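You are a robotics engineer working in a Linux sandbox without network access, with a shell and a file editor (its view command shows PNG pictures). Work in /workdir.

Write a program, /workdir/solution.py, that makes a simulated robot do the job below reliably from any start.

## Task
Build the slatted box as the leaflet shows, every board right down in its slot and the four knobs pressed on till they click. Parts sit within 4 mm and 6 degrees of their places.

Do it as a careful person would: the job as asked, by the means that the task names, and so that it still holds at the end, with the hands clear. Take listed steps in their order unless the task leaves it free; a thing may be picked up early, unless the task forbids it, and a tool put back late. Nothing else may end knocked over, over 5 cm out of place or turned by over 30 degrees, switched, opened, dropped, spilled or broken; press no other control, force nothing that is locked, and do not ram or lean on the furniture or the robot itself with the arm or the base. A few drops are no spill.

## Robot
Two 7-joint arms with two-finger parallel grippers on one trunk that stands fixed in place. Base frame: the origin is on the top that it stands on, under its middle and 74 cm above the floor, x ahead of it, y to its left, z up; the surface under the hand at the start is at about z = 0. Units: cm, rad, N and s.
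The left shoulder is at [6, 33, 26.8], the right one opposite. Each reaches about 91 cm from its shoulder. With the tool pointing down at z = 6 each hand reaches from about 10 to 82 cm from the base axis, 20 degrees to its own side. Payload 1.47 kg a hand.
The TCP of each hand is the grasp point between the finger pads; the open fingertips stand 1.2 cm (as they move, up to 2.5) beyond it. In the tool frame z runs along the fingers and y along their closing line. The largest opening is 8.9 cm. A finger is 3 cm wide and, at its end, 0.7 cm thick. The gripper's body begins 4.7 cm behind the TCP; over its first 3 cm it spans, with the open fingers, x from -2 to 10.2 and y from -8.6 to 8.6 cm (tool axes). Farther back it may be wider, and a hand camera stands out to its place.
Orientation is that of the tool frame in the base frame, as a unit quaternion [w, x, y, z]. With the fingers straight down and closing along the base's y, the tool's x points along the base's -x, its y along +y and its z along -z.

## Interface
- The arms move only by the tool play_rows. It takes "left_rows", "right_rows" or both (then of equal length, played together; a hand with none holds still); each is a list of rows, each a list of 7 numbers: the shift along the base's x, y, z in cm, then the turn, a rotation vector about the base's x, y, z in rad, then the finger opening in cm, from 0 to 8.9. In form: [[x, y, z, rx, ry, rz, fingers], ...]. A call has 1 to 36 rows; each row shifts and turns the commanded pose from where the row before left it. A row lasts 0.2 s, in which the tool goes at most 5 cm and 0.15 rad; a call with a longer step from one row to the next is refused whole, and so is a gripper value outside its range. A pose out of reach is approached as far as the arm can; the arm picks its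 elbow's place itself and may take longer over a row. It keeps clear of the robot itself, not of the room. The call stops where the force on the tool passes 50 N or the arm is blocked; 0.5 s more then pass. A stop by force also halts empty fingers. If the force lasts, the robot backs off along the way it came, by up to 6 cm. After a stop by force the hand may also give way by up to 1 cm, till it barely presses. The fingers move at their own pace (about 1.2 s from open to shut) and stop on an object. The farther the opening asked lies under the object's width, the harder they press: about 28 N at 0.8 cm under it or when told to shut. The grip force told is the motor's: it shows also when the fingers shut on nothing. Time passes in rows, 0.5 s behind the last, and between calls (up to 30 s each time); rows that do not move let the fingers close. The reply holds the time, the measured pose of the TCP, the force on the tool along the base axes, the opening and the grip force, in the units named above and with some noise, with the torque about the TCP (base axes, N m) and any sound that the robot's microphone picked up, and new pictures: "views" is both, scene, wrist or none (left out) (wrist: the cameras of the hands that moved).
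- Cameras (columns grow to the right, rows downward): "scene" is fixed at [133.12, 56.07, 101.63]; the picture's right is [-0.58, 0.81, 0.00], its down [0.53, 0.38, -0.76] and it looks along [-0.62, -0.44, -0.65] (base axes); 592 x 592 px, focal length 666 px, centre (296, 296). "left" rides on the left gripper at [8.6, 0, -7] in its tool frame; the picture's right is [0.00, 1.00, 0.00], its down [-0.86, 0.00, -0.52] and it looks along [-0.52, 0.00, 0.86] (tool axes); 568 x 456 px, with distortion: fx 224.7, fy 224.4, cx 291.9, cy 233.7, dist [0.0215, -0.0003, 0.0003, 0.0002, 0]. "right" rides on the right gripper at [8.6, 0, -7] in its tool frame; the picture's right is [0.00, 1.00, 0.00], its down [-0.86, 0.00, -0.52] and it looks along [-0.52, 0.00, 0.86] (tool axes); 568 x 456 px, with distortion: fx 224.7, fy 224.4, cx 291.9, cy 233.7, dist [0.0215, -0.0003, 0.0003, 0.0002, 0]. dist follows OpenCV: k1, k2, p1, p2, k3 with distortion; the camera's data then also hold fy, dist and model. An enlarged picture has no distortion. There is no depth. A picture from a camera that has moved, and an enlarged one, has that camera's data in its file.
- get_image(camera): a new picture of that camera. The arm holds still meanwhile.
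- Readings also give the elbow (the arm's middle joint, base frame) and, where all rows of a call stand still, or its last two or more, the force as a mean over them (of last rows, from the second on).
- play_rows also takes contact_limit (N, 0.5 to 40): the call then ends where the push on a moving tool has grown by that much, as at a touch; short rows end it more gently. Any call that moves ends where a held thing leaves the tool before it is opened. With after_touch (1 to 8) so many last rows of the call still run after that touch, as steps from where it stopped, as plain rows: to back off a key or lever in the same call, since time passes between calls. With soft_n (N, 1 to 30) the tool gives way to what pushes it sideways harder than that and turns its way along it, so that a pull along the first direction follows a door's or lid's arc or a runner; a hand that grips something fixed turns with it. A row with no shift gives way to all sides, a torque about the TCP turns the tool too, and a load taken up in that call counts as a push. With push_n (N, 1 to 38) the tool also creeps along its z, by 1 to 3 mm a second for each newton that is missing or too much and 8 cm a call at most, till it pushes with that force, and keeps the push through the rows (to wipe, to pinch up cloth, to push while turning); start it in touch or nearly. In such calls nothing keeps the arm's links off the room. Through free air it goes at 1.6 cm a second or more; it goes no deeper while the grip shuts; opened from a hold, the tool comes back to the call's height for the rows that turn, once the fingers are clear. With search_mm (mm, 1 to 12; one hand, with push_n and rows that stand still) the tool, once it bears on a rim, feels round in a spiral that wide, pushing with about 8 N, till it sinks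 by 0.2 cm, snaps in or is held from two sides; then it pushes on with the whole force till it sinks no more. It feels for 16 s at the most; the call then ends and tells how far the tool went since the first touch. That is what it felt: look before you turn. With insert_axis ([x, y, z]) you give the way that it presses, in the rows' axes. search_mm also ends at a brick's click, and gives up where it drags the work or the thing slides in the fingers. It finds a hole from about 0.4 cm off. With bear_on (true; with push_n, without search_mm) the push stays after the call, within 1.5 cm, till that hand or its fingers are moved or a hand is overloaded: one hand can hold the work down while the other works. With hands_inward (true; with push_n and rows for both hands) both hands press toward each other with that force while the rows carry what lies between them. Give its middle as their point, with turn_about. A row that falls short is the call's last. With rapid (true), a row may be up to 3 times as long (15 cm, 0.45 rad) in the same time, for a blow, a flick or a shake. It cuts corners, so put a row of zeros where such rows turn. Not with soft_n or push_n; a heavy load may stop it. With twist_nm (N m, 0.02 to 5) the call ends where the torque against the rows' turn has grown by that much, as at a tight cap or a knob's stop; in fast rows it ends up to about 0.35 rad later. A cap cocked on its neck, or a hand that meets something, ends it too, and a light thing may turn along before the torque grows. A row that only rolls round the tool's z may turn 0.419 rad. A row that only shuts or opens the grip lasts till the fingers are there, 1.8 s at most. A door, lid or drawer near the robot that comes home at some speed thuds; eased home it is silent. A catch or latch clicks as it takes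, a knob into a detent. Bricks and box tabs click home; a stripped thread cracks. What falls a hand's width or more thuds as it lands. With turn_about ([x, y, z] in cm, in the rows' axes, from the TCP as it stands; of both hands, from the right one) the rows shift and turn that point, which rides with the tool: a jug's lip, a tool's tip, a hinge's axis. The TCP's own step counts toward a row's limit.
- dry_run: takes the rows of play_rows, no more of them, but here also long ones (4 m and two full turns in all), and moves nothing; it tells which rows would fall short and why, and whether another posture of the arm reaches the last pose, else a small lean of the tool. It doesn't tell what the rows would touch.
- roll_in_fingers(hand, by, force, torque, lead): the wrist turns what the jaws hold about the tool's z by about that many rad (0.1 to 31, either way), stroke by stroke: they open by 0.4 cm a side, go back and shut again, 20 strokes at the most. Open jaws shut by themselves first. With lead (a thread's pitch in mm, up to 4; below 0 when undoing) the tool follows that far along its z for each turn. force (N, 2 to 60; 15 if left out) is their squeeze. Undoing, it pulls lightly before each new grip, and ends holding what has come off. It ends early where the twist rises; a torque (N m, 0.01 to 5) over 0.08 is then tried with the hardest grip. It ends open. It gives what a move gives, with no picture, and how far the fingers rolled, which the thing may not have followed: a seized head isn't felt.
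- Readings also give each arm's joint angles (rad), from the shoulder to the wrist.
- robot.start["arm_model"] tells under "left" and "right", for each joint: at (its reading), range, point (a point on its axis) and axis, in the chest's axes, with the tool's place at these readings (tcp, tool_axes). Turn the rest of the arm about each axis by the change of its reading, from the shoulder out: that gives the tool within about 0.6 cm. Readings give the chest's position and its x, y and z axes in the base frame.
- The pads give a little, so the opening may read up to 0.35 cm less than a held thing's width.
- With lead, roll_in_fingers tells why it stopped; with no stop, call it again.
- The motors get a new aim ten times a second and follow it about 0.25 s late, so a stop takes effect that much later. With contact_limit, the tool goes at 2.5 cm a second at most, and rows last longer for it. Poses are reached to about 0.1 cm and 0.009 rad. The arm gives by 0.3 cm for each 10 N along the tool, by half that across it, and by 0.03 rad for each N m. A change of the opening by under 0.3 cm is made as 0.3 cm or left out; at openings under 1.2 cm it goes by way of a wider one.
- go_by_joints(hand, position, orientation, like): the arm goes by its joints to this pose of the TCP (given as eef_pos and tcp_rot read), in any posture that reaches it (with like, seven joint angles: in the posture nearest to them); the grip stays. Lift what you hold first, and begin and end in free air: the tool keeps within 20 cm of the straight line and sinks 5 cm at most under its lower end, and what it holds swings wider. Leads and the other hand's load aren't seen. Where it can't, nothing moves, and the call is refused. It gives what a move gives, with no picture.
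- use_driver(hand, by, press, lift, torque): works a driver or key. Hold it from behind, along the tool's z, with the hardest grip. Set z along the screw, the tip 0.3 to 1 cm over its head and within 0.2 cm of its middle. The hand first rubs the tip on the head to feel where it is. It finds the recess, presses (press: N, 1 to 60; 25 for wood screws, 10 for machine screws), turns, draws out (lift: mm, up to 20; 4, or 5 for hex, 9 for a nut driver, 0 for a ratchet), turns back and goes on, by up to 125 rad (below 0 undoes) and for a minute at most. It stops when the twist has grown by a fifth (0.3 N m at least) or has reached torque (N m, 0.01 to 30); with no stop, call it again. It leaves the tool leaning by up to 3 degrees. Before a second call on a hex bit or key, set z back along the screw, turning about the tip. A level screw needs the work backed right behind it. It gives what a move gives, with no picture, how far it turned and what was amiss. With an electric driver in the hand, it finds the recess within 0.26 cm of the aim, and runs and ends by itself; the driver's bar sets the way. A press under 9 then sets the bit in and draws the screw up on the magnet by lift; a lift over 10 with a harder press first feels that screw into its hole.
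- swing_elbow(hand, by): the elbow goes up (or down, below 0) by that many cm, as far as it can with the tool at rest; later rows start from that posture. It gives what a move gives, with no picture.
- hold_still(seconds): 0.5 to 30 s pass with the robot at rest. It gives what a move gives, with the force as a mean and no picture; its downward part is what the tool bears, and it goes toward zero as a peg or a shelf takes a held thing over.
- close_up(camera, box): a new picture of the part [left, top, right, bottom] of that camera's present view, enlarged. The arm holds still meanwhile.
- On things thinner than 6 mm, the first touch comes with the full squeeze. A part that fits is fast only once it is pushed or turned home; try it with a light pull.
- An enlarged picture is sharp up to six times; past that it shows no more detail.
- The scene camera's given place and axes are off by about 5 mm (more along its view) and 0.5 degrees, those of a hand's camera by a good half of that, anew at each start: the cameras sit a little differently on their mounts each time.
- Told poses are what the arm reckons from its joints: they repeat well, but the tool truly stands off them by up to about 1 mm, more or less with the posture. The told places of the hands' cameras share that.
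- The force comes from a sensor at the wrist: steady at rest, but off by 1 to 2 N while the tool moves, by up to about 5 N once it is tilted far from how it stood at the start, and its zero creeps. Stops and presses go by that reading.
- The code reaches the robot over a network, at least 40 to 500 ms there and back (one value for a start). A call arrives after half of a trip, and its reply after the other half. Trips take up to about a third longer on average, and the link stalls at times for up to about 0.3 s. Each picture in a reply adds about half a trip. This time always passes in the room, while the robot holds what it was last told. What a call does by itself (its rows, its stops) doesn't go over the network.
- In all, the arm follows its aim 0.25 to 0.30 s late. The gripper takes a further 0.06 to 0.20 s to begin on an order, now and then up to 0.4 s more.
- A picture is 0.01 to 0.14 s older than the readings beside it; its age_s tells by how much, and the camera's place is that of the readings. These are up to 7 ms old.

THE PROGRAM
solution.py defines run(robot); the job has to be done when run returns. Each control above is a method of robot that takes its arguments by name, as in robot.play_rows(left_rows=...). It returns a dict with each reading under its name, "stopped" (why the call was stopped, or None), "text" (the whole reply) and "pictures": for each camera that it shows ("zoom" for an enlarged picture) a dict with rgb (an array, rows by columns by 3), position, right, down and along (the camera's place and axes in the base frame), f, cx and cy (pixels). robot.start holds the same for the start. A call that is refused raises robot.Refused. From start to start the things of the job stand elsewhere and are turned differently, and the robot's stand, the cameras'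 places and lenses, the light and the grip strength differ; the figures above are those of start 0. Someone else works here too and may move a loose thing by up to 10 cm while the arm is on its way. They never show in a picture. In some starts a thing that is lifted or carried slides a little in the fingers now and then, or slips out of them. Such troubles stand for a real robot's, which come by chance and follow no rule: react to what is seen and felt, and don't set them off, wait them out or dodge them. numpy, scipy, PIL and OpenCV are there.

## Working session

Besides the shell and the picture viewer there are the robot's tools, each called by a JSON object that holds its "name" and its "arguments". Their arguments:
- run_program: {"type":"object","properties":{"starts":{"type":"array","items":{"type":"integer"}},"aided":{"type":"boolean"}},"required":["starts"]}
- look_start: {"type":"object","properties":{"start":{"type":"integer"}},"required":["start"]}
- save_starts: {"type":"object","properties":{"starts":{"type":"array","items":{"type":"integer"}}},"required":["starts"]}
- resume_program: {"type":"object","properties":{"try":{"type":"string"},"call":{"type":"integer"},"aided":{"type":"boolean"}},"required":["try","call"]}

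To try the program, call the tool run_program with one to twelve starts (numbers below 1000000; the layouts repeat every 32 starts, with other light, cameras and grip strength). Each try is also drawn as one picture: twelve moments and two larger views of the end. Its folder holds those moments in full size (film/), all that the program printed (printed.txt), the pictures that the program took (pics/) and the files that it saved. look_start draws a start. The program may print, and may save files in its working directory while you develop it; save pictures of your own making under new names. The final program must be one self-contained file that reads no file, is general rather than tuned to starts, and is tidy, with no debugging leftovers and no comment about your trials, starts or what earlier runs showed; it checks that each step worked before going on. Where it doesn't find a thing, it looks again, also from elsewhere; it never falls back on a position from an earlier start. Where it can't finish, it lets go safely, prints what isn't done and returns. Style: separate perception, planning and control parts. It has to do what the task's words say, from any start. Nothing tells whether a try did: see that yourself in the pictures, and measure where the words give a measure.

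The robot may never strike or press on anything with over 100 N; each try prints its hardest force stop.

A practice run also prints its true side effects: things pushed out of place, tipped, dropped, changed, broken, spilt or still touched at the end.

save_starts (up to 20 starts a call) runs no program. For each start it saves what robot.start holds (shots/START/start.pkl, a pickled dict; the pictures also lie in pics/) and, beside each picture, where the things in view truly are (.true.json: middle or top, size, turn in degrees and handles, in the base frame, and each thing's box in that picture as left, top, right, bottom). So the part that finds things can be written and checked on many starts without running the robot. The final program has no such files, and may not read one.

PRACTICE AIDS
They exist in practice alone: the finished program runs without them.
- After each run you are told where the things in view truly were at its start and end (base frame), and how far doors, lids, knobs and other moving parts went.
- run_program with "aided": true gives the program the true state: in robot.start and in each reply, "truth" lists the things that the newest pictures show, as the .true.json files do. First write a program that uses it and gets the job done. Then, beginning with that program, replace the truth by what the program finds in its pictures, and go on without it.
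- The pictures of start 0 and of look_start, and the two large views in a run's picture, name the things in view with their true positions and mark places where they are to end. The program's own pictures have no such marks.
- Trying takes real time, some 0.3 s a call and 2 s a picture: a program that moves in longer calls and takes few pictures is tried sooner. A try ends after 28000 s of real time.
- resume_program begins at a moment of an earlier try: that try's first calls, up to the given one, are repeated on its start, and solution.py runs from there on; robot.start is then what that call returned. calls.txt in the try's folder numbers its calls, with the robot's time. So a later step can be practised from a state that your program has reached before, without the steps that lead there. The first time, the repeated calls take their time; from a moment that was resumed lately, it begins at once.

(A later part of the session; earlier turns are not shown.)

{"name": "run_program", "arguments": {"starts": [128,129,130,131,132,133,134,135,136,137,138,139]}}

```text
start 128: the program ran to its end; ended at 802 s after 415 calls; force stops 0; side effects: none; picture: runs/023_start128/film.png
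truly, at the start (base frame, cm): mortised floor board middle [59.5, -13.8, 0.9], turned 0.0 degrees; corner post middle [49.9, 32.6, 6.8], turned -177.0 degrees; corner post middle [49.6, 38.8, 6.8], turned 93.0 degrees; corner post middle [43.4, 38.4, 6.8], turned -177.0 degrees; corner post middle [43.7, 32.2, 6.8], turned -87.0 degrees; side slat middle [57.7, -37.5, 2.8], turned 75.0 degrees; side slat middle [65.8, -39.6, 2.8], turned 75.0 degrees; side slat middle [61.7, -38.6, 2.8], turned 75.0 degrees; side slat middle [53.6, -36.4, 2.8], turned 75.0 degrees; end board middle [58.9, 16.7, 5.4], turned 176.0 degrees; end board middle [59.5, 25.3, 5.4], turned 176.0 degrees; divider board middle [59.2, 21.0, 5.4], turned 176.0 degrees; post knob middle [46.6, -43.2, 1.2], turned -106.0 degrees; post knob middle [45.3, -36.4, 1.2], turned 110.0 degrees; post knob middle [44.0, -25.6, 1.2], turned 63.0 degrees; post knob middle [37.4, -10.3, 1.2], turned -71.0 degrees
truly, at the end (base frame, cm): mortised floor board middle [59.5, -13.8, 0.9], turned 0.0 degrees; corner post middle [70.3, -7.7, 6.4], turned 180.0 degrees; corner post middle [48.8, -19.9, 6.4], turned 0.0 degrees; corner post middle [48.9, -7.5, 6.4], turned -90.0 degrees; corner post middle [70.2, -20.1, 6.4], turned 89.0 degrees; side slat middle [59.6, -7.3, 4.1], turned -1.0 degrees; side slat middle [59.5, -20.3, 4.1], turned -1.0 degrees; side slat middle [59.6, -20.3, 8.7], turned 0.0 degrees; side slat middle [59.6, -7.3, 8.7], turned 0.0 degrees; end board middle [70.5, -13.9, 6.4], turned -91.0 degrees; end board middle [48.5, -13.7, 6.4], turned 90.0 degrees; divider board middle [59.5, -13.8, 5.2], turned 89.0 degrees; post knob middle [70.3, -7.7, 12.4], turned -76.0 degrees;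 post knob middle [48.8, -19.9, 12.4], turned 125.0 degrees; post knob middle [70.2, -20.1, 12.4], turned 66.0 degrees; post knob middle [48.9, -7.5, 12.4], turned -79.0 degrees

start 129: the program ran to its end; ended at 670 s after 327 calls; force stops 0; side effects: none; picture: runs/023_start129/film.png
truly, at the start (base frame, cm): mortised floor board middle [50.0, -1.4, 0.9], turned 89.0 degrees; corner post middle [62.5, 35.3, 6.8], turned -151.0 degrees; corner post middle [59.5, 40.8, 6.8], turned 119.0 degrees; corner post middle [54.1, 37.8, 6.8], turned -151.0 degrees; corner post middle [57.0, 32.3, 6.8], turned -61.0 degrees; side slat middle [60.1, -27.6, 2.8], turned 80.0 degrees; side slat middle [68.4, -29.1, 2.8], turned 80.0 degrees; side slat middle [64.3, -28.3, 2.8], turned 80.0 degrees; side slat middle [56.0, -26.8, 2.8], turned 80.0 degrees; end board middle [57.1, 17.3, 5.4], turned -177.0 degrees; end board middle [56.6, 25.9, 5.4], turned -177.0 degrees; divider board middle [56.9, 21.6, 5.4], turned -177.0 degrees; post knob middle [37.5, -48.4, 1.2], turned 86.0 degrees; post knob middle [44.0, -40.0, 1.2], turned -4.0 degrees; post knob middle [50.0, -36.8, 1.2], turned -86.0 degrees; post knob middle [49.5, -21.3, 1.2], turned -113.0 degrees
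truly, at the end (base frame, cm): mortised floor board middle [50.0, -1.4, 0.9], turned 89.0 degrees; corner post middle [44.0, 9.4, 6.4], turned -91.0 degrees; corner post middle [56.1, -12.2, 6.4], turned 89.0 degrees; corner post middle [56.4, 9.2, 6.4], turned 179.0 degrees; corner post middle [43.6, -12.0, 6.4], turned -1.0 degrees; side slat middle [56.5, -1.5, 4.1], turned 89.0 degrees; side slat middle [43.5, -1.4, 4.1], turned -91.0 degrees; side slat middle [56.5, -1.5, 8.7], turned 89.0 degrees; side slat middle [43.5, -1.3, 8.7], turned 89.0 degrees; end board middle [50.2, 9.6, 6.4], turned 179.0 degrees; end board middle [50.0, -12.4, 6.4], turned 179.0 degrees; divider board middle [50.0, -1.4, 5.2], turned 179.0 degrees; post knob middle [43.6, -12.0, 12.4], turned 149.0 degrees; post knob middle [44.0, 9.4, 12.4], turned 54.0 degrees; post knob middle [56.1, -12.2, 12.4], turned -56.0 degrees; post knob middle [56.4, 9.2, 12.4], turned -92.0 degrees

start 130: the program ran to its end; ended at 1552 s after 608 calls; force stops 0; side effects: none; picture: runs/023_start130/film.png
truly, at the start (base frame, cm): mortised floor board middle [56.9, 1.5, 0.9], turned -45.0 degrees; corner post middle [61.8, 41.7, 6.8], turned -155.0 degrees; corner post middle [59.1, 47.3, 6.8], turned 115.0 degrees; corner post middle [53.5, 44.7, 6.8], turned -155.0 degrees; corner post middle [56.2, 39.1, 6.8], turned -65.0 degrees; side slat middle [54.4, -30.4, 2.8], turned 68.0 degrees; side slat middle [62.2, -33.6, 2.8], turned 68.0 degrees; side slat middle [58.3, -32.0, 2.8], turned 68.0 degrees; side slat middle [50.5, -28.8, 2.8], turned 68.0 degrees; end board middle [45.6, 22.7, 5.4], turned -178.0 degrees; end board middle [45.3, 31.3, 5.4],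 turned -178.0 degrees; divider board middle [45.4, 27.0, 5.4], turned -178.0 degrees; post knob middle [27.6, -34.3, 1.2], turned -103.0 degrees; post knob middle [34.3, -29.7, 1.2], turned -121.0 degrees; post knob middle [38.7, -20.9, 1.2], turned 76.0 degrees; post knob middle [34.3, -10.5, 1.2], turned 78.0 degrees
truly, at the end (base frame, cm): mortised floor board middle [56.8, 1.5, 0.9], turned -45.0 degrees; corner post middle [53.6, 13.5, 6.4], turned -134.0 degrees; corner post middle [60.1, -10.4, 6.4], turned 45.0 degrees; corner post middle [68.8, -1.6, 6.4], turned 135.0 degrees; corner post middle [44.9, 4.6, 6.4], turned -44.0 degrees; side slat middle [61.4, 6.2, 4.1], turned 135.0 degrees; side slat middle [62.2, -33.5, 2.8], turned 68.0 degrees; side slat middle [58.3, -32.0, 2.8], turned 68.0 degrees; side slat middle [50.5, -28.9, 2.8], turned 68.0 degrees; end board middle [64.6, -6.2, 6.4], turned -135.0 degrees; end board middle [49.1, 9.3, 6.4], turned -134.0 degrees; divider board middle [56.9, 1.5, 5.2], turned -135.0 degrees; post knob middle [27.6, -34.3, 1.2], turned -103.0 degrees; post knob middle [34.3, -29.7, 1.2], turned -121.0 degrees; post knob middle [38.7, -20.9, 1.2], turned 76.0 degrees; post knob middle [34.3, -10.5, 1.2], turned 78.0 degrees
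Can't go on: too many attempts at the next green slat.
Not done: green slat, 1 of 2.
Not done: cream slat, 2 of 2.
Not done: knob, 4 of 4.

start 131: the program ran to its end; ended at 896 s after 371 calls; force stops 0; side effects: none; picture: runs/023_start131/film.png
truly, at the start (base frame, cm): mortised floor board middle [55.9, -4.5, 0.9], turned -178.0 degrees; corner post middle [43.9, 33.7, 6.8], turned 167.0 degrees; corner post middle [45.3, 39.8, 6.8], turned 77.0 degrees; corner post middle [39.2, 41.2, 6.8], turned 167.0 degrees; corner post middle [37.8, 35.1, 6.8], turned -103.0 degrees; side slat middle [57.5, -32.7, 2.8], turned 88.0 degrees; side slat middle [65.9, -33.0, 2.8], turned 88.0 degrees; side slat middle [61.7, -32.9, 2.8], turned 88.0 degrees; side slat middle [53.3, -32.5, 2.8], turned 88.0 degrees; end board middle [51.5, 17.9, 5.4], turned -165.0 degrees; end board middle [49.3, 26.3, 5.4], turned -165.0 degrees; divider board middle [50.4, 22.1, 5.4], turned -165.0 degrees; post knob middle [22.7, -29.0, 1.2], turned 96.0 degrees; post knob middle [42.9, -33.0, 1.2], turned 130.0 degrees; post knob middle [41.8, -18.6, 1.2], turned -82.0 degrees; post knob middle [47.8, -23.7, 1.2], turned 137.0 degrees
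truly, at the end (base frame, cm): mortised floor board middle [55.9, -4.5, 0.9], turned -178.0 degrees; corner post middle [66.8, -10.4, 6.4], turned 91.0 degrees; corner post middle [45.4, -11.0, 6.4], turned 2.0 degrees; corner post middle [66.4, 1.9, 6.4], turned -178.0 degrees; corner post middle [45.0, 1.4, 6.4], turned -88.0 degrees; side slat middle [55.7, 1.9, 4.1], turned 1.0 degrees; side slat middle [56.1, -11.0, 4.1], turned 2.0 degrees; side slat middle [56.2, -10.9, 8.7], turned 2.0 degrees; side slat middle [55.8, 2.0, 8.7], turned 1.0 degrees; end board middle [66.9, -4.2, 6.4], turned -88.0 degrees; end board middle [44.9, -4.8, 6.4], turned 92.0 degrees; divider board middle [55.9, -4.5, 5.2], turned 91.0 degrees; post knob middle [45.4, -11.0, 12.4], turned -153.0 degrees; post knob middle [45.0, 1.4, 12.4], turned -179.0 degrees; post knob middle [66.4, 1.9, 12.4], turned -44.0 degrees; post knob middle [66.8, -10.4, 12.4], turned 139.0 degrees

start 132: the program ran to its end; ended at 596 s after 298 calls; force stops 0; side effects: none; picture: runs/023_start132/film.png
truly, at the start (base frame, cm): mortised floor board middle [55.8, -2.8, 0.9], turned 87.0 degrees; corner post middle [51.1, 34.8, 6.8], turned -159.0 degrees; corner post middle [48.9, 40.6, 6.8], turned 111.0 degrees; corner post middle [43.1, 38.4, 6.8], turned -159.0 degrees; corner post middle [45.3, 32.6, 6.8], turned -69.0 degrees; side slat middle [51.6, -37.2, 2.8], turned 58.0 degrees; side slat middle [58.7, -41.6, 2.8], turned 58.0 degrees; side slat middle [55.1, -39.4, 2.8], turned 58.0 degrees; side slat middle [48.0, -34.9, 2.8], turned 58.0 degrees; end board middle [49.0, 16.2, 5.4], turned -162.0 degrees; end board middle [46.4, 24.4, 5.4], turned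 -162.0 degrees; divider board middle [47.7, 20.3, 5.4], turned -162.0 degrees; post knob middle [33.6, -44.4, 1.2], turned -81.0 degrees; post knob middle [34.0, -24.5, 1.2], turned 126.0 degrees; post knob middle [38.7, -31.6, 1.2], turned -13.0 degrees; post knob middle [37.4, -12.9, 1.2], turned -141.0 degrees
truly, at the end (base frame, cm): mortised floor board middle [55.8, -2.8, 0.9], turned 87.0 degrees; corner post middle [62.5, 7.5, 6.4], turned 177.0 degrees; corner post middle [61.2, -13.8, 6.7], turned 177.0 degrees; corner post middle [48.9, -13.1, 6.4], turned -3.0 degrees; corner post middle [50.2, 8.3, 6.4], turned -93.0 degrees; side slat middle [52.0, -36.3, 2.8], turned 58.0 degrees; side slat middle [58.7, -41.6, 2.8], turned 58.0 degrees; side slat middle [55.1, -39.4, 2.8], turned 58.0 degrees; side slat middle [48.0, -34.9, 2.8], turned 58.0 degrees; end board middle [55.1, -13.7, 6.4], turned 176.0 degrees; end board middle [56.3, 8.2, 6.4], turned 177.0 degrees; divider board middle [55.7, -2.8, 5.2], turned 177.0 degrees; post knob middle [33.6, -44.4, 1.2], turned -81.0 degrees; post knob middle [34.0, -24.5, 1.2], turned 126.0 degrees; post knob middle [38.7, -31.6, 1.2], turned -13.0 degrees; post knob middle [37.4, -12.9, 1.2], turned -141.0 degrees
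Can't go on: the green slat that has fallen can't be found.
Not done: green slat, 2 of 2.
Not done: cream slat, 2 of 2.
Not done: knob, 4 of 4.

start 133: the program ran to its end; ended at 729 s after 363 calls; force stops 0; side effects: none; picture: runs/023_start133/film.png
truly, at the start (base frame, cm): mortised floor board middle [50.1, -7.5, 0.9], turned 89.0 degrees; corner post middle [54.6, 25.3, 6.8], turned 170.0 degrees; corner post middle [55.6, 31.4, 6.8], turned 80.0 degrees; corner post middle [49.5, 32.4, 6.8], turned 170.0 degrees; corner post middle [48.4, 26.3, 6.8], turned -100.0 degrees; side slat middle [56.1, -39.6, 2.8], turned 93.0 degrees; side slat middle [64.5, -39.2, 2.8], turned 93.0 degrees; side slat middle [60.3, -39.4, 2.8], turned 93.0 degrees; side slat middle [51.9, -39.8, 2.8], turned 93.0 degrees; end board middle [44.5, 10.8, 5.4], turned 180.0 degrees; end board middle [44.6, 19.4, 5.4], turned 180.0 degrees; divider board middle [44.6, 15.1, 5.4], turned 180.0 degrees; post knob middle [31.9, -58.9, 1.2], turned 145.0 degrees; post knob middle [39.7, -39.3, 1.2], turned -156.0 degrees; post knob middle [23.1, -27.5, 1.2], turned -146.0 degrees; post knob middle [34.3, -25.9, 1.2], turned -9.0 degrees
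truly, at the end (base frame, cm): mortised floor board middle [50.1, -7.5, 0.9], turned 89.0 degrees; corner post middle [56.4, 3.2, 6.4], turned 180.0 degrees; corner post middle [44.0, 3.3, 6.4], turned -90.0 degrees; corner post middle [43.8, -18.1, 6.4], turned -1.0 degrees; corner post middle [56.2, -18.2, 6.4], turned 89.0 degrees; side slat middle [56.6, -7.5, 4.1], turned -91.0 degrees; side slat middle [43.6, -7.4, 4.1], turned -91.0 degrees; side slat middle [43.6, -7.5, 8.7], turned -91.0 degrees; side slat middle [56.6, -7.5, 8.7], turned -91.0 degrees; end board middle [49.9, -18.4, 6.4], turned 179.0 degrees; end board middle [50.3, 3.5, 6.4], turned 179.0 degrees; divider board middle [50.0, -7.5, 5.2], turned 179.0 degrees; post knob middle [56.4, 3.2, 12.4], turned -142.0 degrees; post knob middle [43.8, -18.1, 12.4], turned -130.0 degrees; post knob middle [44.0, 3.3, 12.4], turned -120.0 degrees; post knob middle [56.2, -18.2, 12.4], turned -3.0 degrees

start 134: the program ran to its end; ended at 810 s after 381 calls; force stops 0; side effects: none; picture: runs/023_start134/film.png
truly, at the start (base frame, cm): mortised floor board middle [57.0, -5.2, 0.9], turned 105.0 degrees; corner post middle [57.3, 32.9, 6.8], turned -173.0 degrees; corner post middle [56.6, 39.0, 6.8], turned 97.0 degrees; corner post middle [50.4, 38.3, 6.8], turned -173.0 degrees; corner post middle [51.2, 32.1, 6.8], turned -83.0 degrees; side slat middle [61.4, -36.0, 2.8], turned 72.0 degrees; side slat middle [69.4, -38.6, 2.8], turned 72.0 degrees; side slat middle [65.4, -37.3, 2.8], turned 72.0 degrees; side slat middle [57.4, -34.7, 2.8], turned 72.0 degrees; end board middle [45.5, 16.8, 5.4], turned -153.0 degrees; end board middle [41.6, 24.4,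 5.4], turned -153.0 degrees; divider board middle [43.6, 20.6, 5.4], turned -153.0 degrees; post knob middle [23.7, -32.9, 1.2], turned -74.0 degrees; post knob middle [41.8, -33.0, 1.2], turned -157.0 degrees; post knob middle [40.5, -26.4, 1.2], turned 173.0 degrees; post knob middle [39.4, -12.7, 1.2], turned -76.0 degrees
truly, at the end (base frame, cm): mortised floor board middle [57.0, -5.2, 0.9], turned 104.0 degrees; corner post middle [65.7, -14.0, 6.4], turned 105.0 degrees; corner post middle [53.7, -17.1, 6.4], turned 15.0 degrees; corner post middle [60.4, 6.7, 6.4], turned -166.0 degrees; corner post middle [48.3, 3.6, 6.4], turned -75.0 degrees; side slat middle [63.3, -3.5, 4.1], turned -75.0 degrees; side slat middle [50.7, -6.8, 4.1], turned -76.0 degrees; side slat middle [50.7, -6.9, 8.7], turned 104.0 degrees; side slat middle [63.3, -3.6, 8.7], turned -76.0 degrees; end board middle [59.9, -15.8, 6.4], turned -165.0 degrees; end board middle [54.4, 5.5, 6.4], turned -166.0 degrees; divider board middle [57.0, -5.2, 5.2], turned -166.0 degrees; post knob middle [53.7, -17.1, 12.4], turned -86.0 degrees; post knob middle [48.3, 3.6, 12.4], turned -107.0 degrees; post knob middle [60.4, 6.7, 12.4], turned -158.0 degrees; post knob middle [65.7, -14.0, 12.4], turned -92.0 degrees

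start 135: the program ran to its end; ended at 862 s after 368 calls; force stops 0; side effects: none; picture: runs/023_start135/film.png
truly, at the start (base frame, cm): mortised floor board middle [55.8, -7.0, 0.9], turned -27.0 degrees; corner post middle [61.1, 34.9, 6.8], turned 165.0 degrees; corner post middle [62.7, 40.9, 6.8], turned 75.0 degrees; corner post middle [56.7, 42.5, 6.8], turned 165.0 degrees; corner post middle [55.1, 36.5, 6.8], turned -105.0 degrees; side slat middle [57.0, -35.4, 2.8], turned 104.0 degrees; side slat middle [65.1, -33.4, 2.8], turned 104.0 degrees; side slat middle [61.1, -34.4, 2.8], turned 104.0 degrees; side slat middle [52.9, -36.4, 2.8], turned 104.0 degrees; end board middle [62.5, 17.7, 5.4], turned -168.0 degrees; end board middle [60.7, 26.1, 5.4], turned -168.0 degrees; divider board middle [61.6, 21.9, 5.4], turned -168.0 degrees; post knob middle [30.7, -28.6, 1.2], turned -152.0 degrees; post knob middle [33.5, -40.6, 1.2], turned 7.0 degrees; post knob middle [41.9, -27.6, 1.2], turned -61.0 degrees; post knob middle [35.5, -18.4, 1.2], turned 175.0 degrees
truly, at the end (base frame, cm): mortised floor board middle [55.8, -7.0, 0.9], turned -27.0 degrees; corner post middle [68.2, -6.4, 6.4], turned 153.0 degrees; corner post middle [62.5, -17.4, 6.4], turned 63.0 degrees; corner post middle [43.4, -7.6, 6.4], turned -27.0 degrees; corner post middle [49.1, 3.4, 6.4], turned -117.0 degrees; side slat middle [58.8, -1.2, 4.1], turned 153.0 degrees; side slat middle [52.9, -12.8, 4.1], turned 153.0 degrees; side slat middle [52.8, -12.7, 8.7], turned 153.0 degrees; side slat middle [58.7, -1.2, 8.7], turned 153.0 degrees; end board middle [65.6, -12.0, 6.4], turned -117.0 degrees; end board middle [46.0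, -1.8, 6.4], turned 63.0 degrees; divider board middle [55.8, -6.9, 5.2], turned 62.0 degrees; post knob middle [43.4, -7.6, 12.4], turned 167.0 degrees; post knob middle [49.1, 3.4, 12.4], turned 51.0 degrees; post knob middle [68.2, -6.4, 12.4], turned -52.0 degrees; post knob middle [62.5, -17.4, 12.4], turned -174.0 degrees

start 136: the program ran to its end; ended at 784 s after 381 calls; force stops 0; side effects: none; picture: runs/023_start136/film.png
truly, at the start (base frame, cm): mortised floor board middle [54.1, -17.9, 0.9], turned 102.0 degrees; corner post middle [59.7, 24.5, 6.8], turned -162.0 degrees; corner post middle [57.8, 30.4, 6.8], turned 108.0 degrees; corner post middle [51.9, 28.5, 6.8], turned -162.0 degrees; corner post middle [53.8, 22.6, 6.8], turned -72.0 degrees; side slat middle [59.8, -46.5, 2.8], turned 63.0 degrees; side slat middle [67.2, -50.4, 2.8], turned 63.0 degrees; side slat middle [63.5, -48.4, 2.8], turned 63.0 degrees; side slat middle [56.0, -44.6, 2.8], turned 63.0 degrees; end board middle [47.8, 2.6, 5.4], turned -153.0 degrees; end board middle [43.9, 10.3, 5.4], turned -153.0 degrees; divider board middle [45.8, 6.4, 5.4], turned -153.0 degrees; post knob middle [45.5, -47.7, 1.2], turned 59.0 degrees; post knob middle [44.9, -39.6, 1.2], turned -145.0 degrees; post knob middle [23.3, -31.7, 1.2], turned 120.0 degrees; post knob middle [37.5, -25.5, 1.2], turned -10.0 degrees
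truly, at the end (base frame, cm): mortised floor board middle [54.1, -17.8, 0.9], turned 102.0 degrees; corner post middle [45.8, -8.7, 6.4], turned -77.0 degrees; corner post middle [62.4, -27.0, 6.4], turned 102.0 degrees; corner post middle [57.9, -6.1, 6.4], turned -167.0 degrees; corner post middle [50.3, -29.6, 6.4], turned 12.0 degrees; side slat middle [60.5, -16.4, 4.1], turned 102.0 degrees; side slat middle [47.8, -19.2, 4.1], turned 102.0 degrees; side slat middle [47.8, -19.3, 8.7], turned -78.0 degrees; side slat middle [60.5, -16.5, 8.7], turned -78.0 degrees; end board middle [51.7, -7.2, 6.4], turned -168.0 degrees; end board middle [56.3, -28.6, 6.4], turned -168.0 degrees; divider board middle [54.1, -17.9, 5.2], turned -167.0 degrees; post knob middle [45.8, -8.7, 12.4], turned 173.0 degrees; post knob middle [62.4, -27.0, 12.4], turned -117.0 degrees; post knob middle [57.9, -6.1, 12.4], turned -106.0 degrees; post knob middle [50.3, -29.6, 12.4], turned -30.0 degrees

start 137: the program ran to its end; ended at 726 s after 341 calls; force stops 0; side effects: none; picture: runs/023_start137/film.png
truly, at the start (base frame, cm): mortised floor board middle [51.2, -4.8, 0.9], turned 165.0 degrees; corner post middle [58.2, 31.6, 6.8], turned 174.0 degrees; corner post middle [58.9, 37.8, 6.8], turned 84.0 degrees; corner post middle [52.7, 38.5, 6.8], turned 174.0 degrees; corner post middle [52.1, 32.3, 6.8], turned -96.0 degrees; side slat middle [57.3, -37.4, 2.8], turned 96.0 degrees; side slat middle [65.7, -36.5, 2.8], turned 96.0 degrees; side slat middle [61.5, -37.0, 2.8], turned 96.0 degrees; side slat middle [53.1, -37.9, 2.8], turned 96.0 degrees; end board middle [43.8, 14.0, 5.4], turned -175.0 degrees; end board middle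 [43.0, 22.6, 5.4], turned -175.0 degrees; divider board middle [43.4, 18.3, 5.4], turned -175.0 degrees; post knob middle [37.6, -43.6, 1.2], turned 86.0 degrees; post knob middle [46.1, -35.0, 1.2], turned -7.0 degrees; post knob middle [34.7, -36.0, 1.2], turned 141.0 degrees; post knob middle [40.1, -22.5, 1.2], turned -167.0 degrees
truly, at the end (base frame, cm): mortised floor board middle [51.2, -4.8, 0.9], turned 165.0 degrees; corner post middle [63.2, -1.7, 6.4], turned 164.0 degrees; corner post middle [39.2, -7.9, 6.4], turned -16.0 degrees; corner post middle [59.9, -13.6, 6.4], turned 75.0 degrees; corner post middle [42.5, 4.0, 6.4], turned -105.0 degrees; side slat middle [53.0, 1.4, 4.1], turned 165.0 degrees; side slat middle [49.5, -11.0, 4.1], turned 165.0 degrees; side slat middle [49.5, -11.0, 8.7], turned 165.0 degrees; side slat middle [52.9, 1.4, 8.7], turned 165.0 degrees; end board middle [61.8, -7.7, 6.4], turned -105.0 degrees; end board middle [40.6, -2.0, 6.4], turned 74.0 degrees; divider board middle [51.2, -4.8, 5.2], turned 75.0 degrees; post knob middle [42.5, 4.0, 12.4], turned 143.0 degrees; post knob middle [63.2, -1.7, 12.4], turned 29.0 degrees; post knob middle [39.2, -7.9, 12.4], turned -173.0 degrees; post knob middle [59.9, -13.6, 12.4], turned -163.0 degrees

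start 138: the program ran to its end; ended at 784 s after 387 calls; force stops 0; side effects: none; picture: runs/023_start138/film.png
truly, at the start (base frame, cm): mortised floor board middle [55.3, 0.7, 0.9], turned 135.0 degrees; corner post middle [43.2, 35.2, 6.8], turned -157.0 degrees; corner post middle [40.7, 40.9, 6.8], turned 113.0 degrees; corner post middle [35.0, 38.5, 6.8], turned -157.0 degrees; corner post middle [37.5, 32.8, 6.8], turned -67.0 degrees; side slat middle [57.1, -32.1, 2.8], turned 104.0 degrees; side slat middle [65.2, -30.1, 2.8], turned 104.0 degrees; side slat middle [61.2, -31.1, 2.8], turned 104.0 degrees; side slat middle [53.0, -33.1, 2.8], turned 104.0 degrees; end board middle [60.3, 22.7, 5.4], turned -169.0 degrees; end board middle [58.7, 31.1, 5.4], turned -169.0 degrees; divider board middle [59.5, 26.9, 5.4], turned -169.0 degrees; post knob middle [35.0, -39.7, 1.2], turned 113.0 degrees; post knob middle [43.2, -22.0, 1.2], turned -110.0 degrees; post knob middle [46.3, -31.1, 1.2], turned -1.0 degrees; post knob middle [36.5, -21.7, 1.2], turned 118.0 degrees
truly, at the end (base frame, cm): mortised floor board middle [55.3, 0.7, 0.9], turned 135.0 degrees; corner post middle [52.1, 12.7, 6.4], turned -135.0 degrees; corner post middle [58.5, -11.2, 6.4], turned 45.0 degrees; corner post middle [67.3, -2.5, 6.4], turned 135.0 degrees; corner post middle [43.3, 3.9, 6.4], turned -45.0 degrees; side slat middle [59.9, 5.2, 4.1], turned 135.0 degrees; side slat middle [50.7, -3.9, 4.1], turned 135.0 degrees; side slat middle [50.7, -3.9, 8.7], turned -45.0 degrees; side slat middle [59.9, 5.2, 8.7], turned 135.0 degrees; end board middle [47.6, 8.6, 6.4], turned -134.0 degrees; end board middle [63.1, -7.0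, 6.4], turned -135.0 degrees; divider board middle [55.3, 0.7, 5.2], turned -135.0 degrees; post knob middle [43.3, 3.9, 12.4], turned -157.0 degrees; post knob middle [58.5, -11.2, 12.4], turned -112.0 degrees; post knob middle [67.3, -2.5, 12.4], turned 27.0 degrees; post knob middle [52.1, 12.7, 12.4], turned 144.0 degrees

start 139: the program ran to its end; ended at 953 s after 426 calls; force stops 0; side effects: none; picture: runs/023_start139/film.png
truly, at the start (base frame, cm): mortised floor board middle [58.6, -13.1, 0.9], turned 77.0 degrees; corner post middle [64.1, 23.4, 6.8], turned 155.0 degrees; corner post middle [66.7, 29.1, 6.8], turned 65.0 degrees; corner post middle [61.1, 31.7, 6.8], turned 155.0 degrees; corner post middle [58.4, 26.1, 6.8], turned -115.0 degrees; side slat middle [59.0, -42.3, 2.8], turned 79.0 degrees; side slat middle [67.2, -43.9, 2.8], turned 79.0 degrees; side slat middle [63.1, -43.1, 2.8], turned 79.0 degrees; side slat middle [54.8, -41.5, 2.8], turned 79.0 degrees; end board middle [52.3, 5.6, 5.4], turned 180.0 degrees; end board middle [52.4, 14.2, 5.4], turned 180.0 degrees; divider board middle [52.3, 9.9, 5.4], turned 180.0 degrees; post knob middle [38.6, -58.2, 1.2], turned 118.0 degrees; post knob middle [45.0, -36.7, 1.2], turned 169.0 degrees; post knob middle [41.1, -41.7, 1.2], turned 173.0 degrees; post knob middle [42.9, -28.4, 1.2], turned 123.0 degrees
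truly, at the end (base frame, cm): mortised floor board middle [58.6, -13.1, 0.9], turned 76.0 degrees; corner post middle [62.1, -24.9, 6.4], turned 76.0 degrees; corner post middle [55.1, -1.2, 6.4], turned -104.0 degrees; corner post middle [50.0, -22.0, 6.4], turned -13.0 degrees; corner post middle [67.1, -4.1, 6.4], turned 167.0 degrees; side slat middle [64.9, -14.6, 4.1], turned 76.0 degrees; side slat middle [52.3, -11.5, 4.1], turned 77.0 degrees; side slat middle [52.2, -11.6, 8.7], turned 77.0 degrees; side slat middle [64.8, -14.6, 8.7], turned 76.0 degrees; end board middle [56.1, -23.8, 6.4], turned 166.0 degrees; end board middle [61.2, -2.4, 6.4], turned 167.0 degrees; divider board middle [58.6, -13.1, 5.2], turned 166.0 degrees; post knob middle [55.1, -1.2, 12.4], turned -165.0 degrees; post knob middle [50.0, -22.0, 12.4], turned -162.0 degrees; post knob middle [62.1, -24.9, 12.4], turned -169.0 degrees; post knob middle [67.1, -4.1, 12.4], turned 150.0 degrees
```

View /workdir/runs/023_start132/film.png

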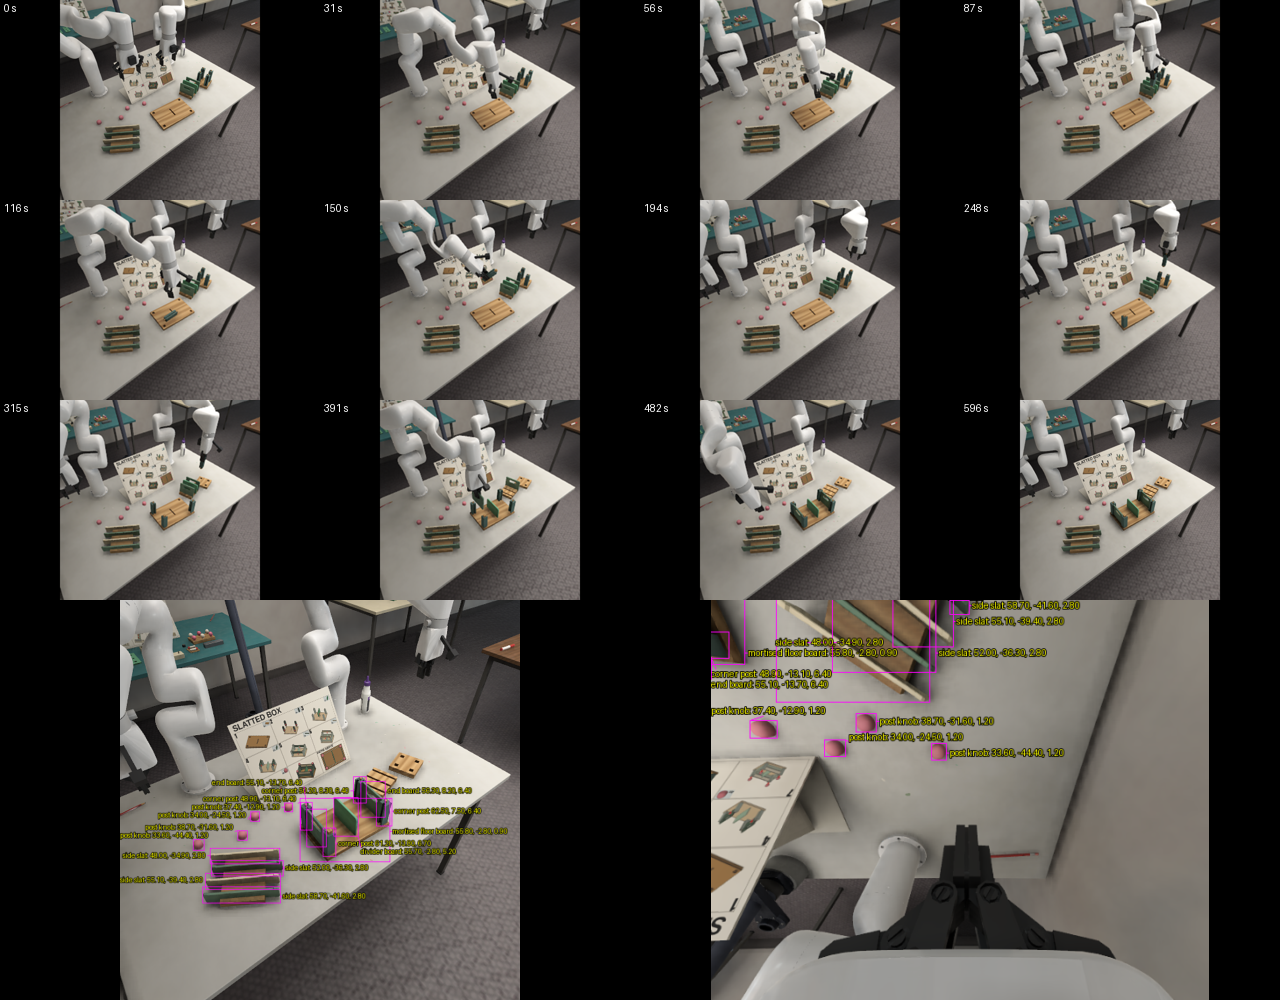

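```bash
cd /workdir; ls runs/023_start132 runs/023_start132/pics | head -20; ls runs/023_start132/pics | wc -l; head -5 runs/023_start132/calls.txt | cut -c1-250; sed -n 60,64p runs/023_start132/calls.txt | cut -c1-400; cat pv.py | head -30
```

```text
runs/023_start132:
calls.txt
film
film.png
pics
printed.txt
solution.py

runs/023_start132/pics:
000_left.json
000_left.png
000_right.json
000_right.png
000_scene.json
000_scene.png
005_zoom.json
005_zoom.png
008_zoom.json
008_zoom.png
013_zoom.json
214
1 4.2 s play_rows
2 8.4 s play_rows
3 11.1 s play_rows
4 11.2 s close_up
5 13.5 s play_rows
60 139.4 s play_rows
61 140.9 s play_rows
62 142.1 s play_rows
63 143.6 s play_rows
64 147.4 s play_rows
import pickle,sys,cv2,numpy as np
st,C=pickle.load(open(f'runs/{sys.argv[1]}/calls.pkl','rb'))
ims=[]
for k in sys.argv[2:]:
    im=cv2.imdecode(list(C[int(k)-1][2]['pictures'].values())[0]['rgb'],1)[:,:,::-1]; im=cv2.resize(im,(568,456)); cv2.putText(im,k,(5,25),0,.8,(0,0,255),2); ims.append(im)
n=min(3,len(ims))
while len(ims)%n: ims.append(ims[0]*0)
cv2.imwrite('pics/pv.png',np.vstack([np.hstack(ims[i:i+n]) for i in range(0,len(ims),n)]))
```

```bash
cd /workdir && cat > pz.py <<'E'
import sys,glob,cv2,numpy as np
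fs=sorted(glob.glob(f'runs/{sys.argv[1]}/pics/*_zoom.png'))
a,b=int(sys.argv[2]),int(sys.argv[3]); w=int(sys.argv[4]) if len(sys.argv)>4 else 320
ims=[]
for f in fs:
    n=int(f.split('/')[-1][:3])
    if a<=n<=b:
        im=cv2.resize(cv2.imread(f),(w,int(w*.8)),interpolation=cv2.INTER_AREA); cv2.putText(im,str(n),(5,20),0,.6,(0,0,255),2); ims.append(im)
n=min(1280//w,len(ims))
while len(ims)%n: ims.append(ims[0]*0)
cv2.imwrite('pics/pv.png',np.vstack([np.hstack(ims[i:i+n]) for i in range(0,len(ims),n)]))
E
grep close_up runs/023_start132/calls.txt | awk '{printf "%s:%s ",$1,$2}' | cut -c1-700; echo; ls runs/023_start132/pics | grep zoom.png | cut -c1-3 | tr '\n' ' ' | cut -c1-300; python pz.py 023_start132 78 125
```

```text
4:11.2 6:13.5 10:27.9 12:31.4 14:35.0 20:47.3 22:50.9 24:54.5 25:56.3 27:65.7 30:73.5 42:100.8 47:109.5 48:109.6 51:118.7 54:125.1 55:125.2 57:132.9 58:133.0 69:156.1 70:156.2 71:156.4 79:175.2 80:175.5 82:178.2 83:178.6 89:194.3 91:200.6 98:216.8 99:217.1 101:219.7 102:220.0 107:229.1 108:229.4 111:237.2 118:255.5 119:255.8 121:258.3 122:258.6 127:267.4 128:267.8 131:274.1 137:287.5 138:287.8 140:290.6 141:291.0 146:300.1 147:300.5 149:304.3 155:317.5 156:317.9 158:320.8 159:321.1 164:330.3 165:330.8 167:333.4 173:346.5 174:347.1 176:350.1 177:350.6 182:359.8 183:360.4 191:376.6 197:390.3 198:390.8 200:393.0 201:393.5 206:406.2 207:406.8 211:415.0 217:428.3 218:428.9 220:431.1 221:431.6 226

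005 008 013 016 018 026 029 031 032 036 040 056 062 063 067 071 072 075 076 089 090 091 101 102 104 105 113 115 123 124 127 128 133 134 138 146 147 149 150 156 157 160 167 168 170 171 177 178 180 187 188 190 191 196 197 200 206 207 209 210 216 217 226 232 233 236 237 242 243 248 254 255 257 258 264 
```

View /workdir/pics/pv.png

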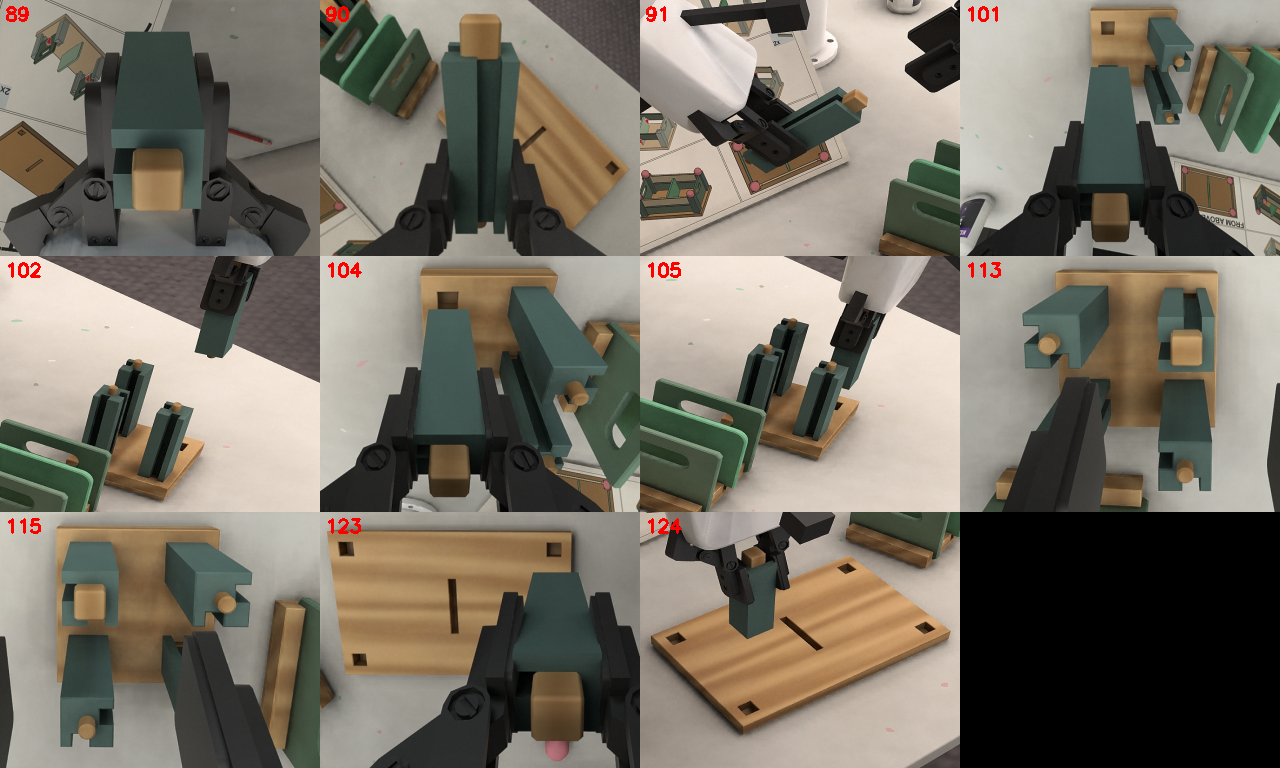

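```bash
cd /workdir && ls runs/023_start132/pics | grep zoom.png | cut -c1-3 | tail -32 | tr '\n' ' '; echo; python pz.py 023_start132 290 352 256; cp pics/pv.png pics/pv1.png;  ls runs/023_start130/pics | grep zoom.png | cut -c1-3 | tail -150 | tr '\n' ' '
```

```text
257 258 264 265 271 279 283 284 286 288 289 293 297 298 300 302 303 307 310 311 314 316 317 321 324 325 327 331 332 336 339 340 
122 124 125 131 132 134 141 142 145 146 151 152 162 170 171 173 174 180 181 187 193 194 197 198 203 204 210 217 218 220 221 234 241 242 244 245 251 252 258 268 269 275 276 278 279 284 294 295 301 302 304 305 310 320 321 326 327 329 330 336 346 347 352 353 355 356 361 371 372 378 379 381 382 387 397 398 403 404 406 407 412 422 423 428 429 431 432 439 448 449 455 456 458 459 464 473 474 480 481 483 484 489 500 501 506 507 509 510 515 525 526 531 532 534 535 540 550 551 556 557 559 560 565 575 576 581 582 584 585 590 599 600 606 607 609 610 615 624 625 631 632 634 635 641 650 651 656 657 659 660 
```

View /workdir/pics/pv1.png

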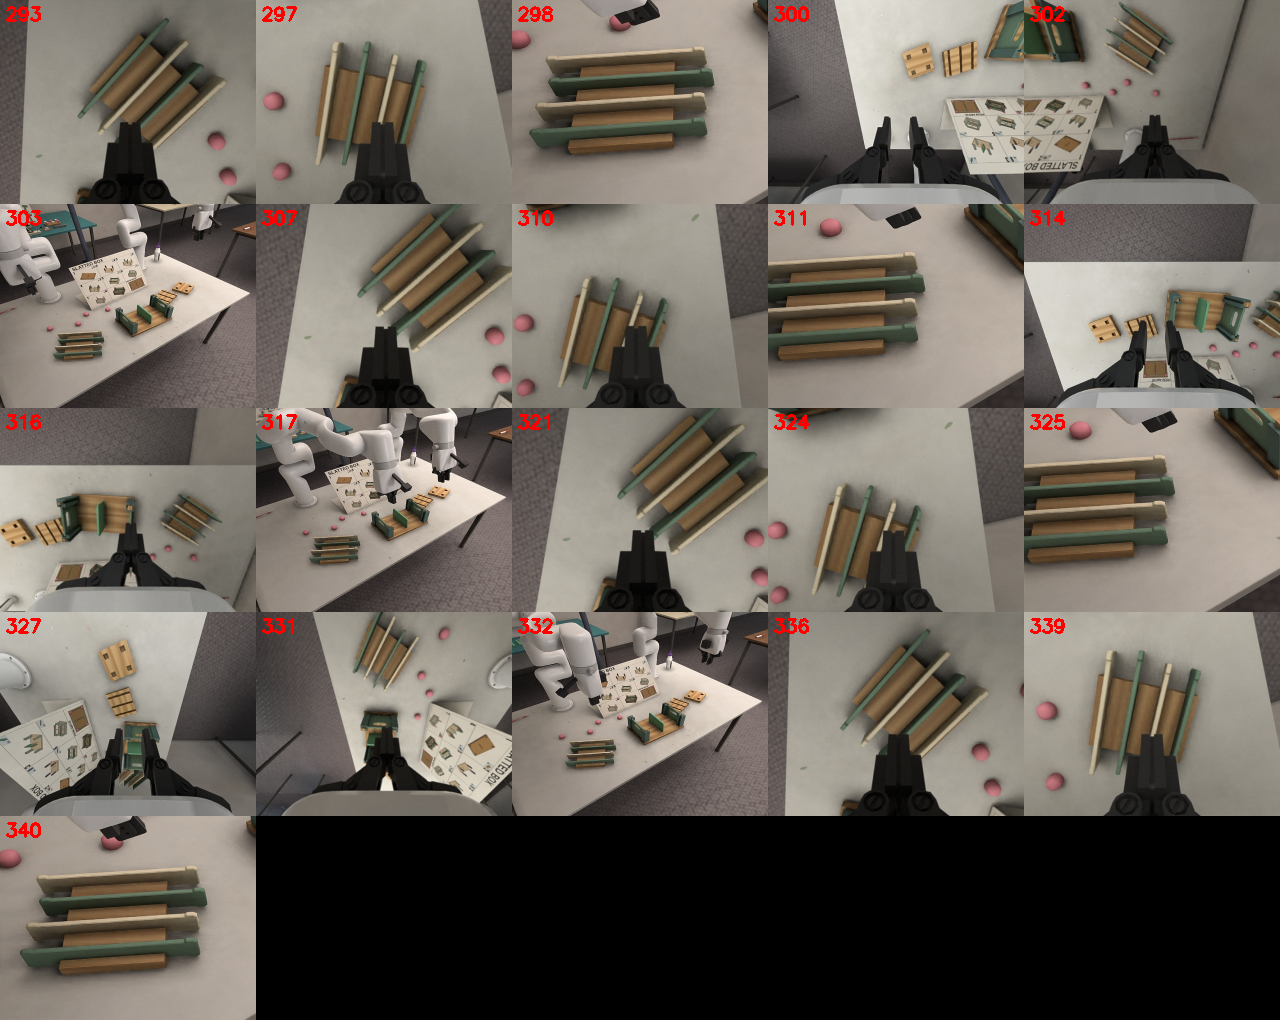

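View /workdir/runs/023_start130/film.png

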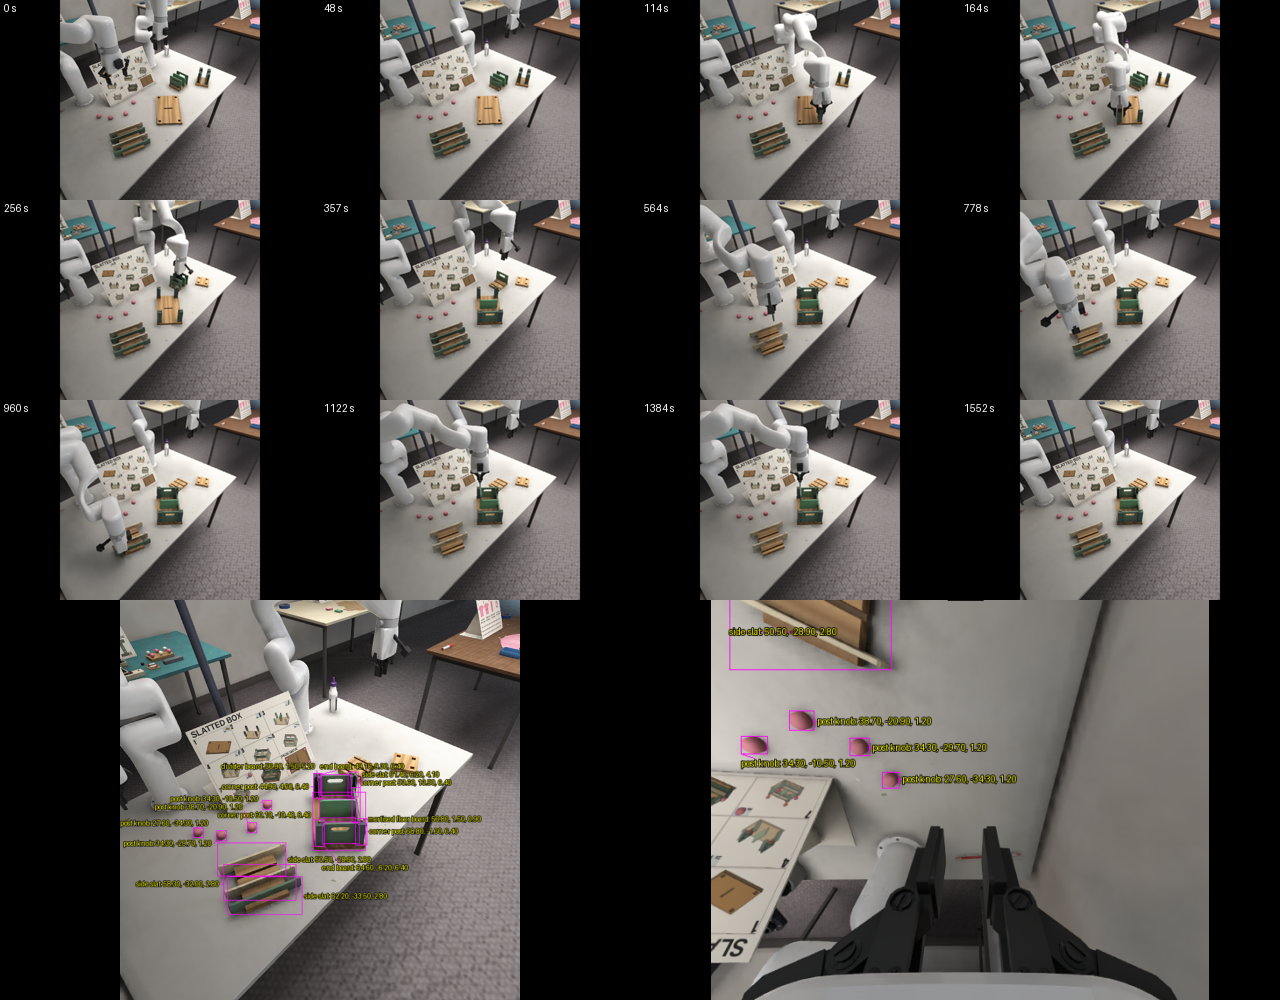

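```bash
cd /workdir && python pz.py 023_start130 258 305 320; awk '$1>=228 && $1<=262{printf "%s:%s%s ",$1,$2,substr($4,1,1)}' runs/023_start130/calls.txt
```

```text
228:552.3c 229:556.0p 230:559.8p 231:563.8p 232:567.4p 233:567.8c 234:568.5c 235:572.4p 236:572.8c 237:573.6c 238:576.0p 239:580.0p 240:581.5p 241:584.9p 242:589.2c 243:592.9p 244:596.2p 245:598.0p 246:601.9p 247:605.7p 248:609.4p 249:613.0p 250:614.6p 251:615.0c 252:616.3c 253:620.1p 254:623.6p 255:627.3p 256:630.8p 257:631.2c 258:631.9c 259:635.9p 260:636.3c 261:637.0c 262:639.2p 
```

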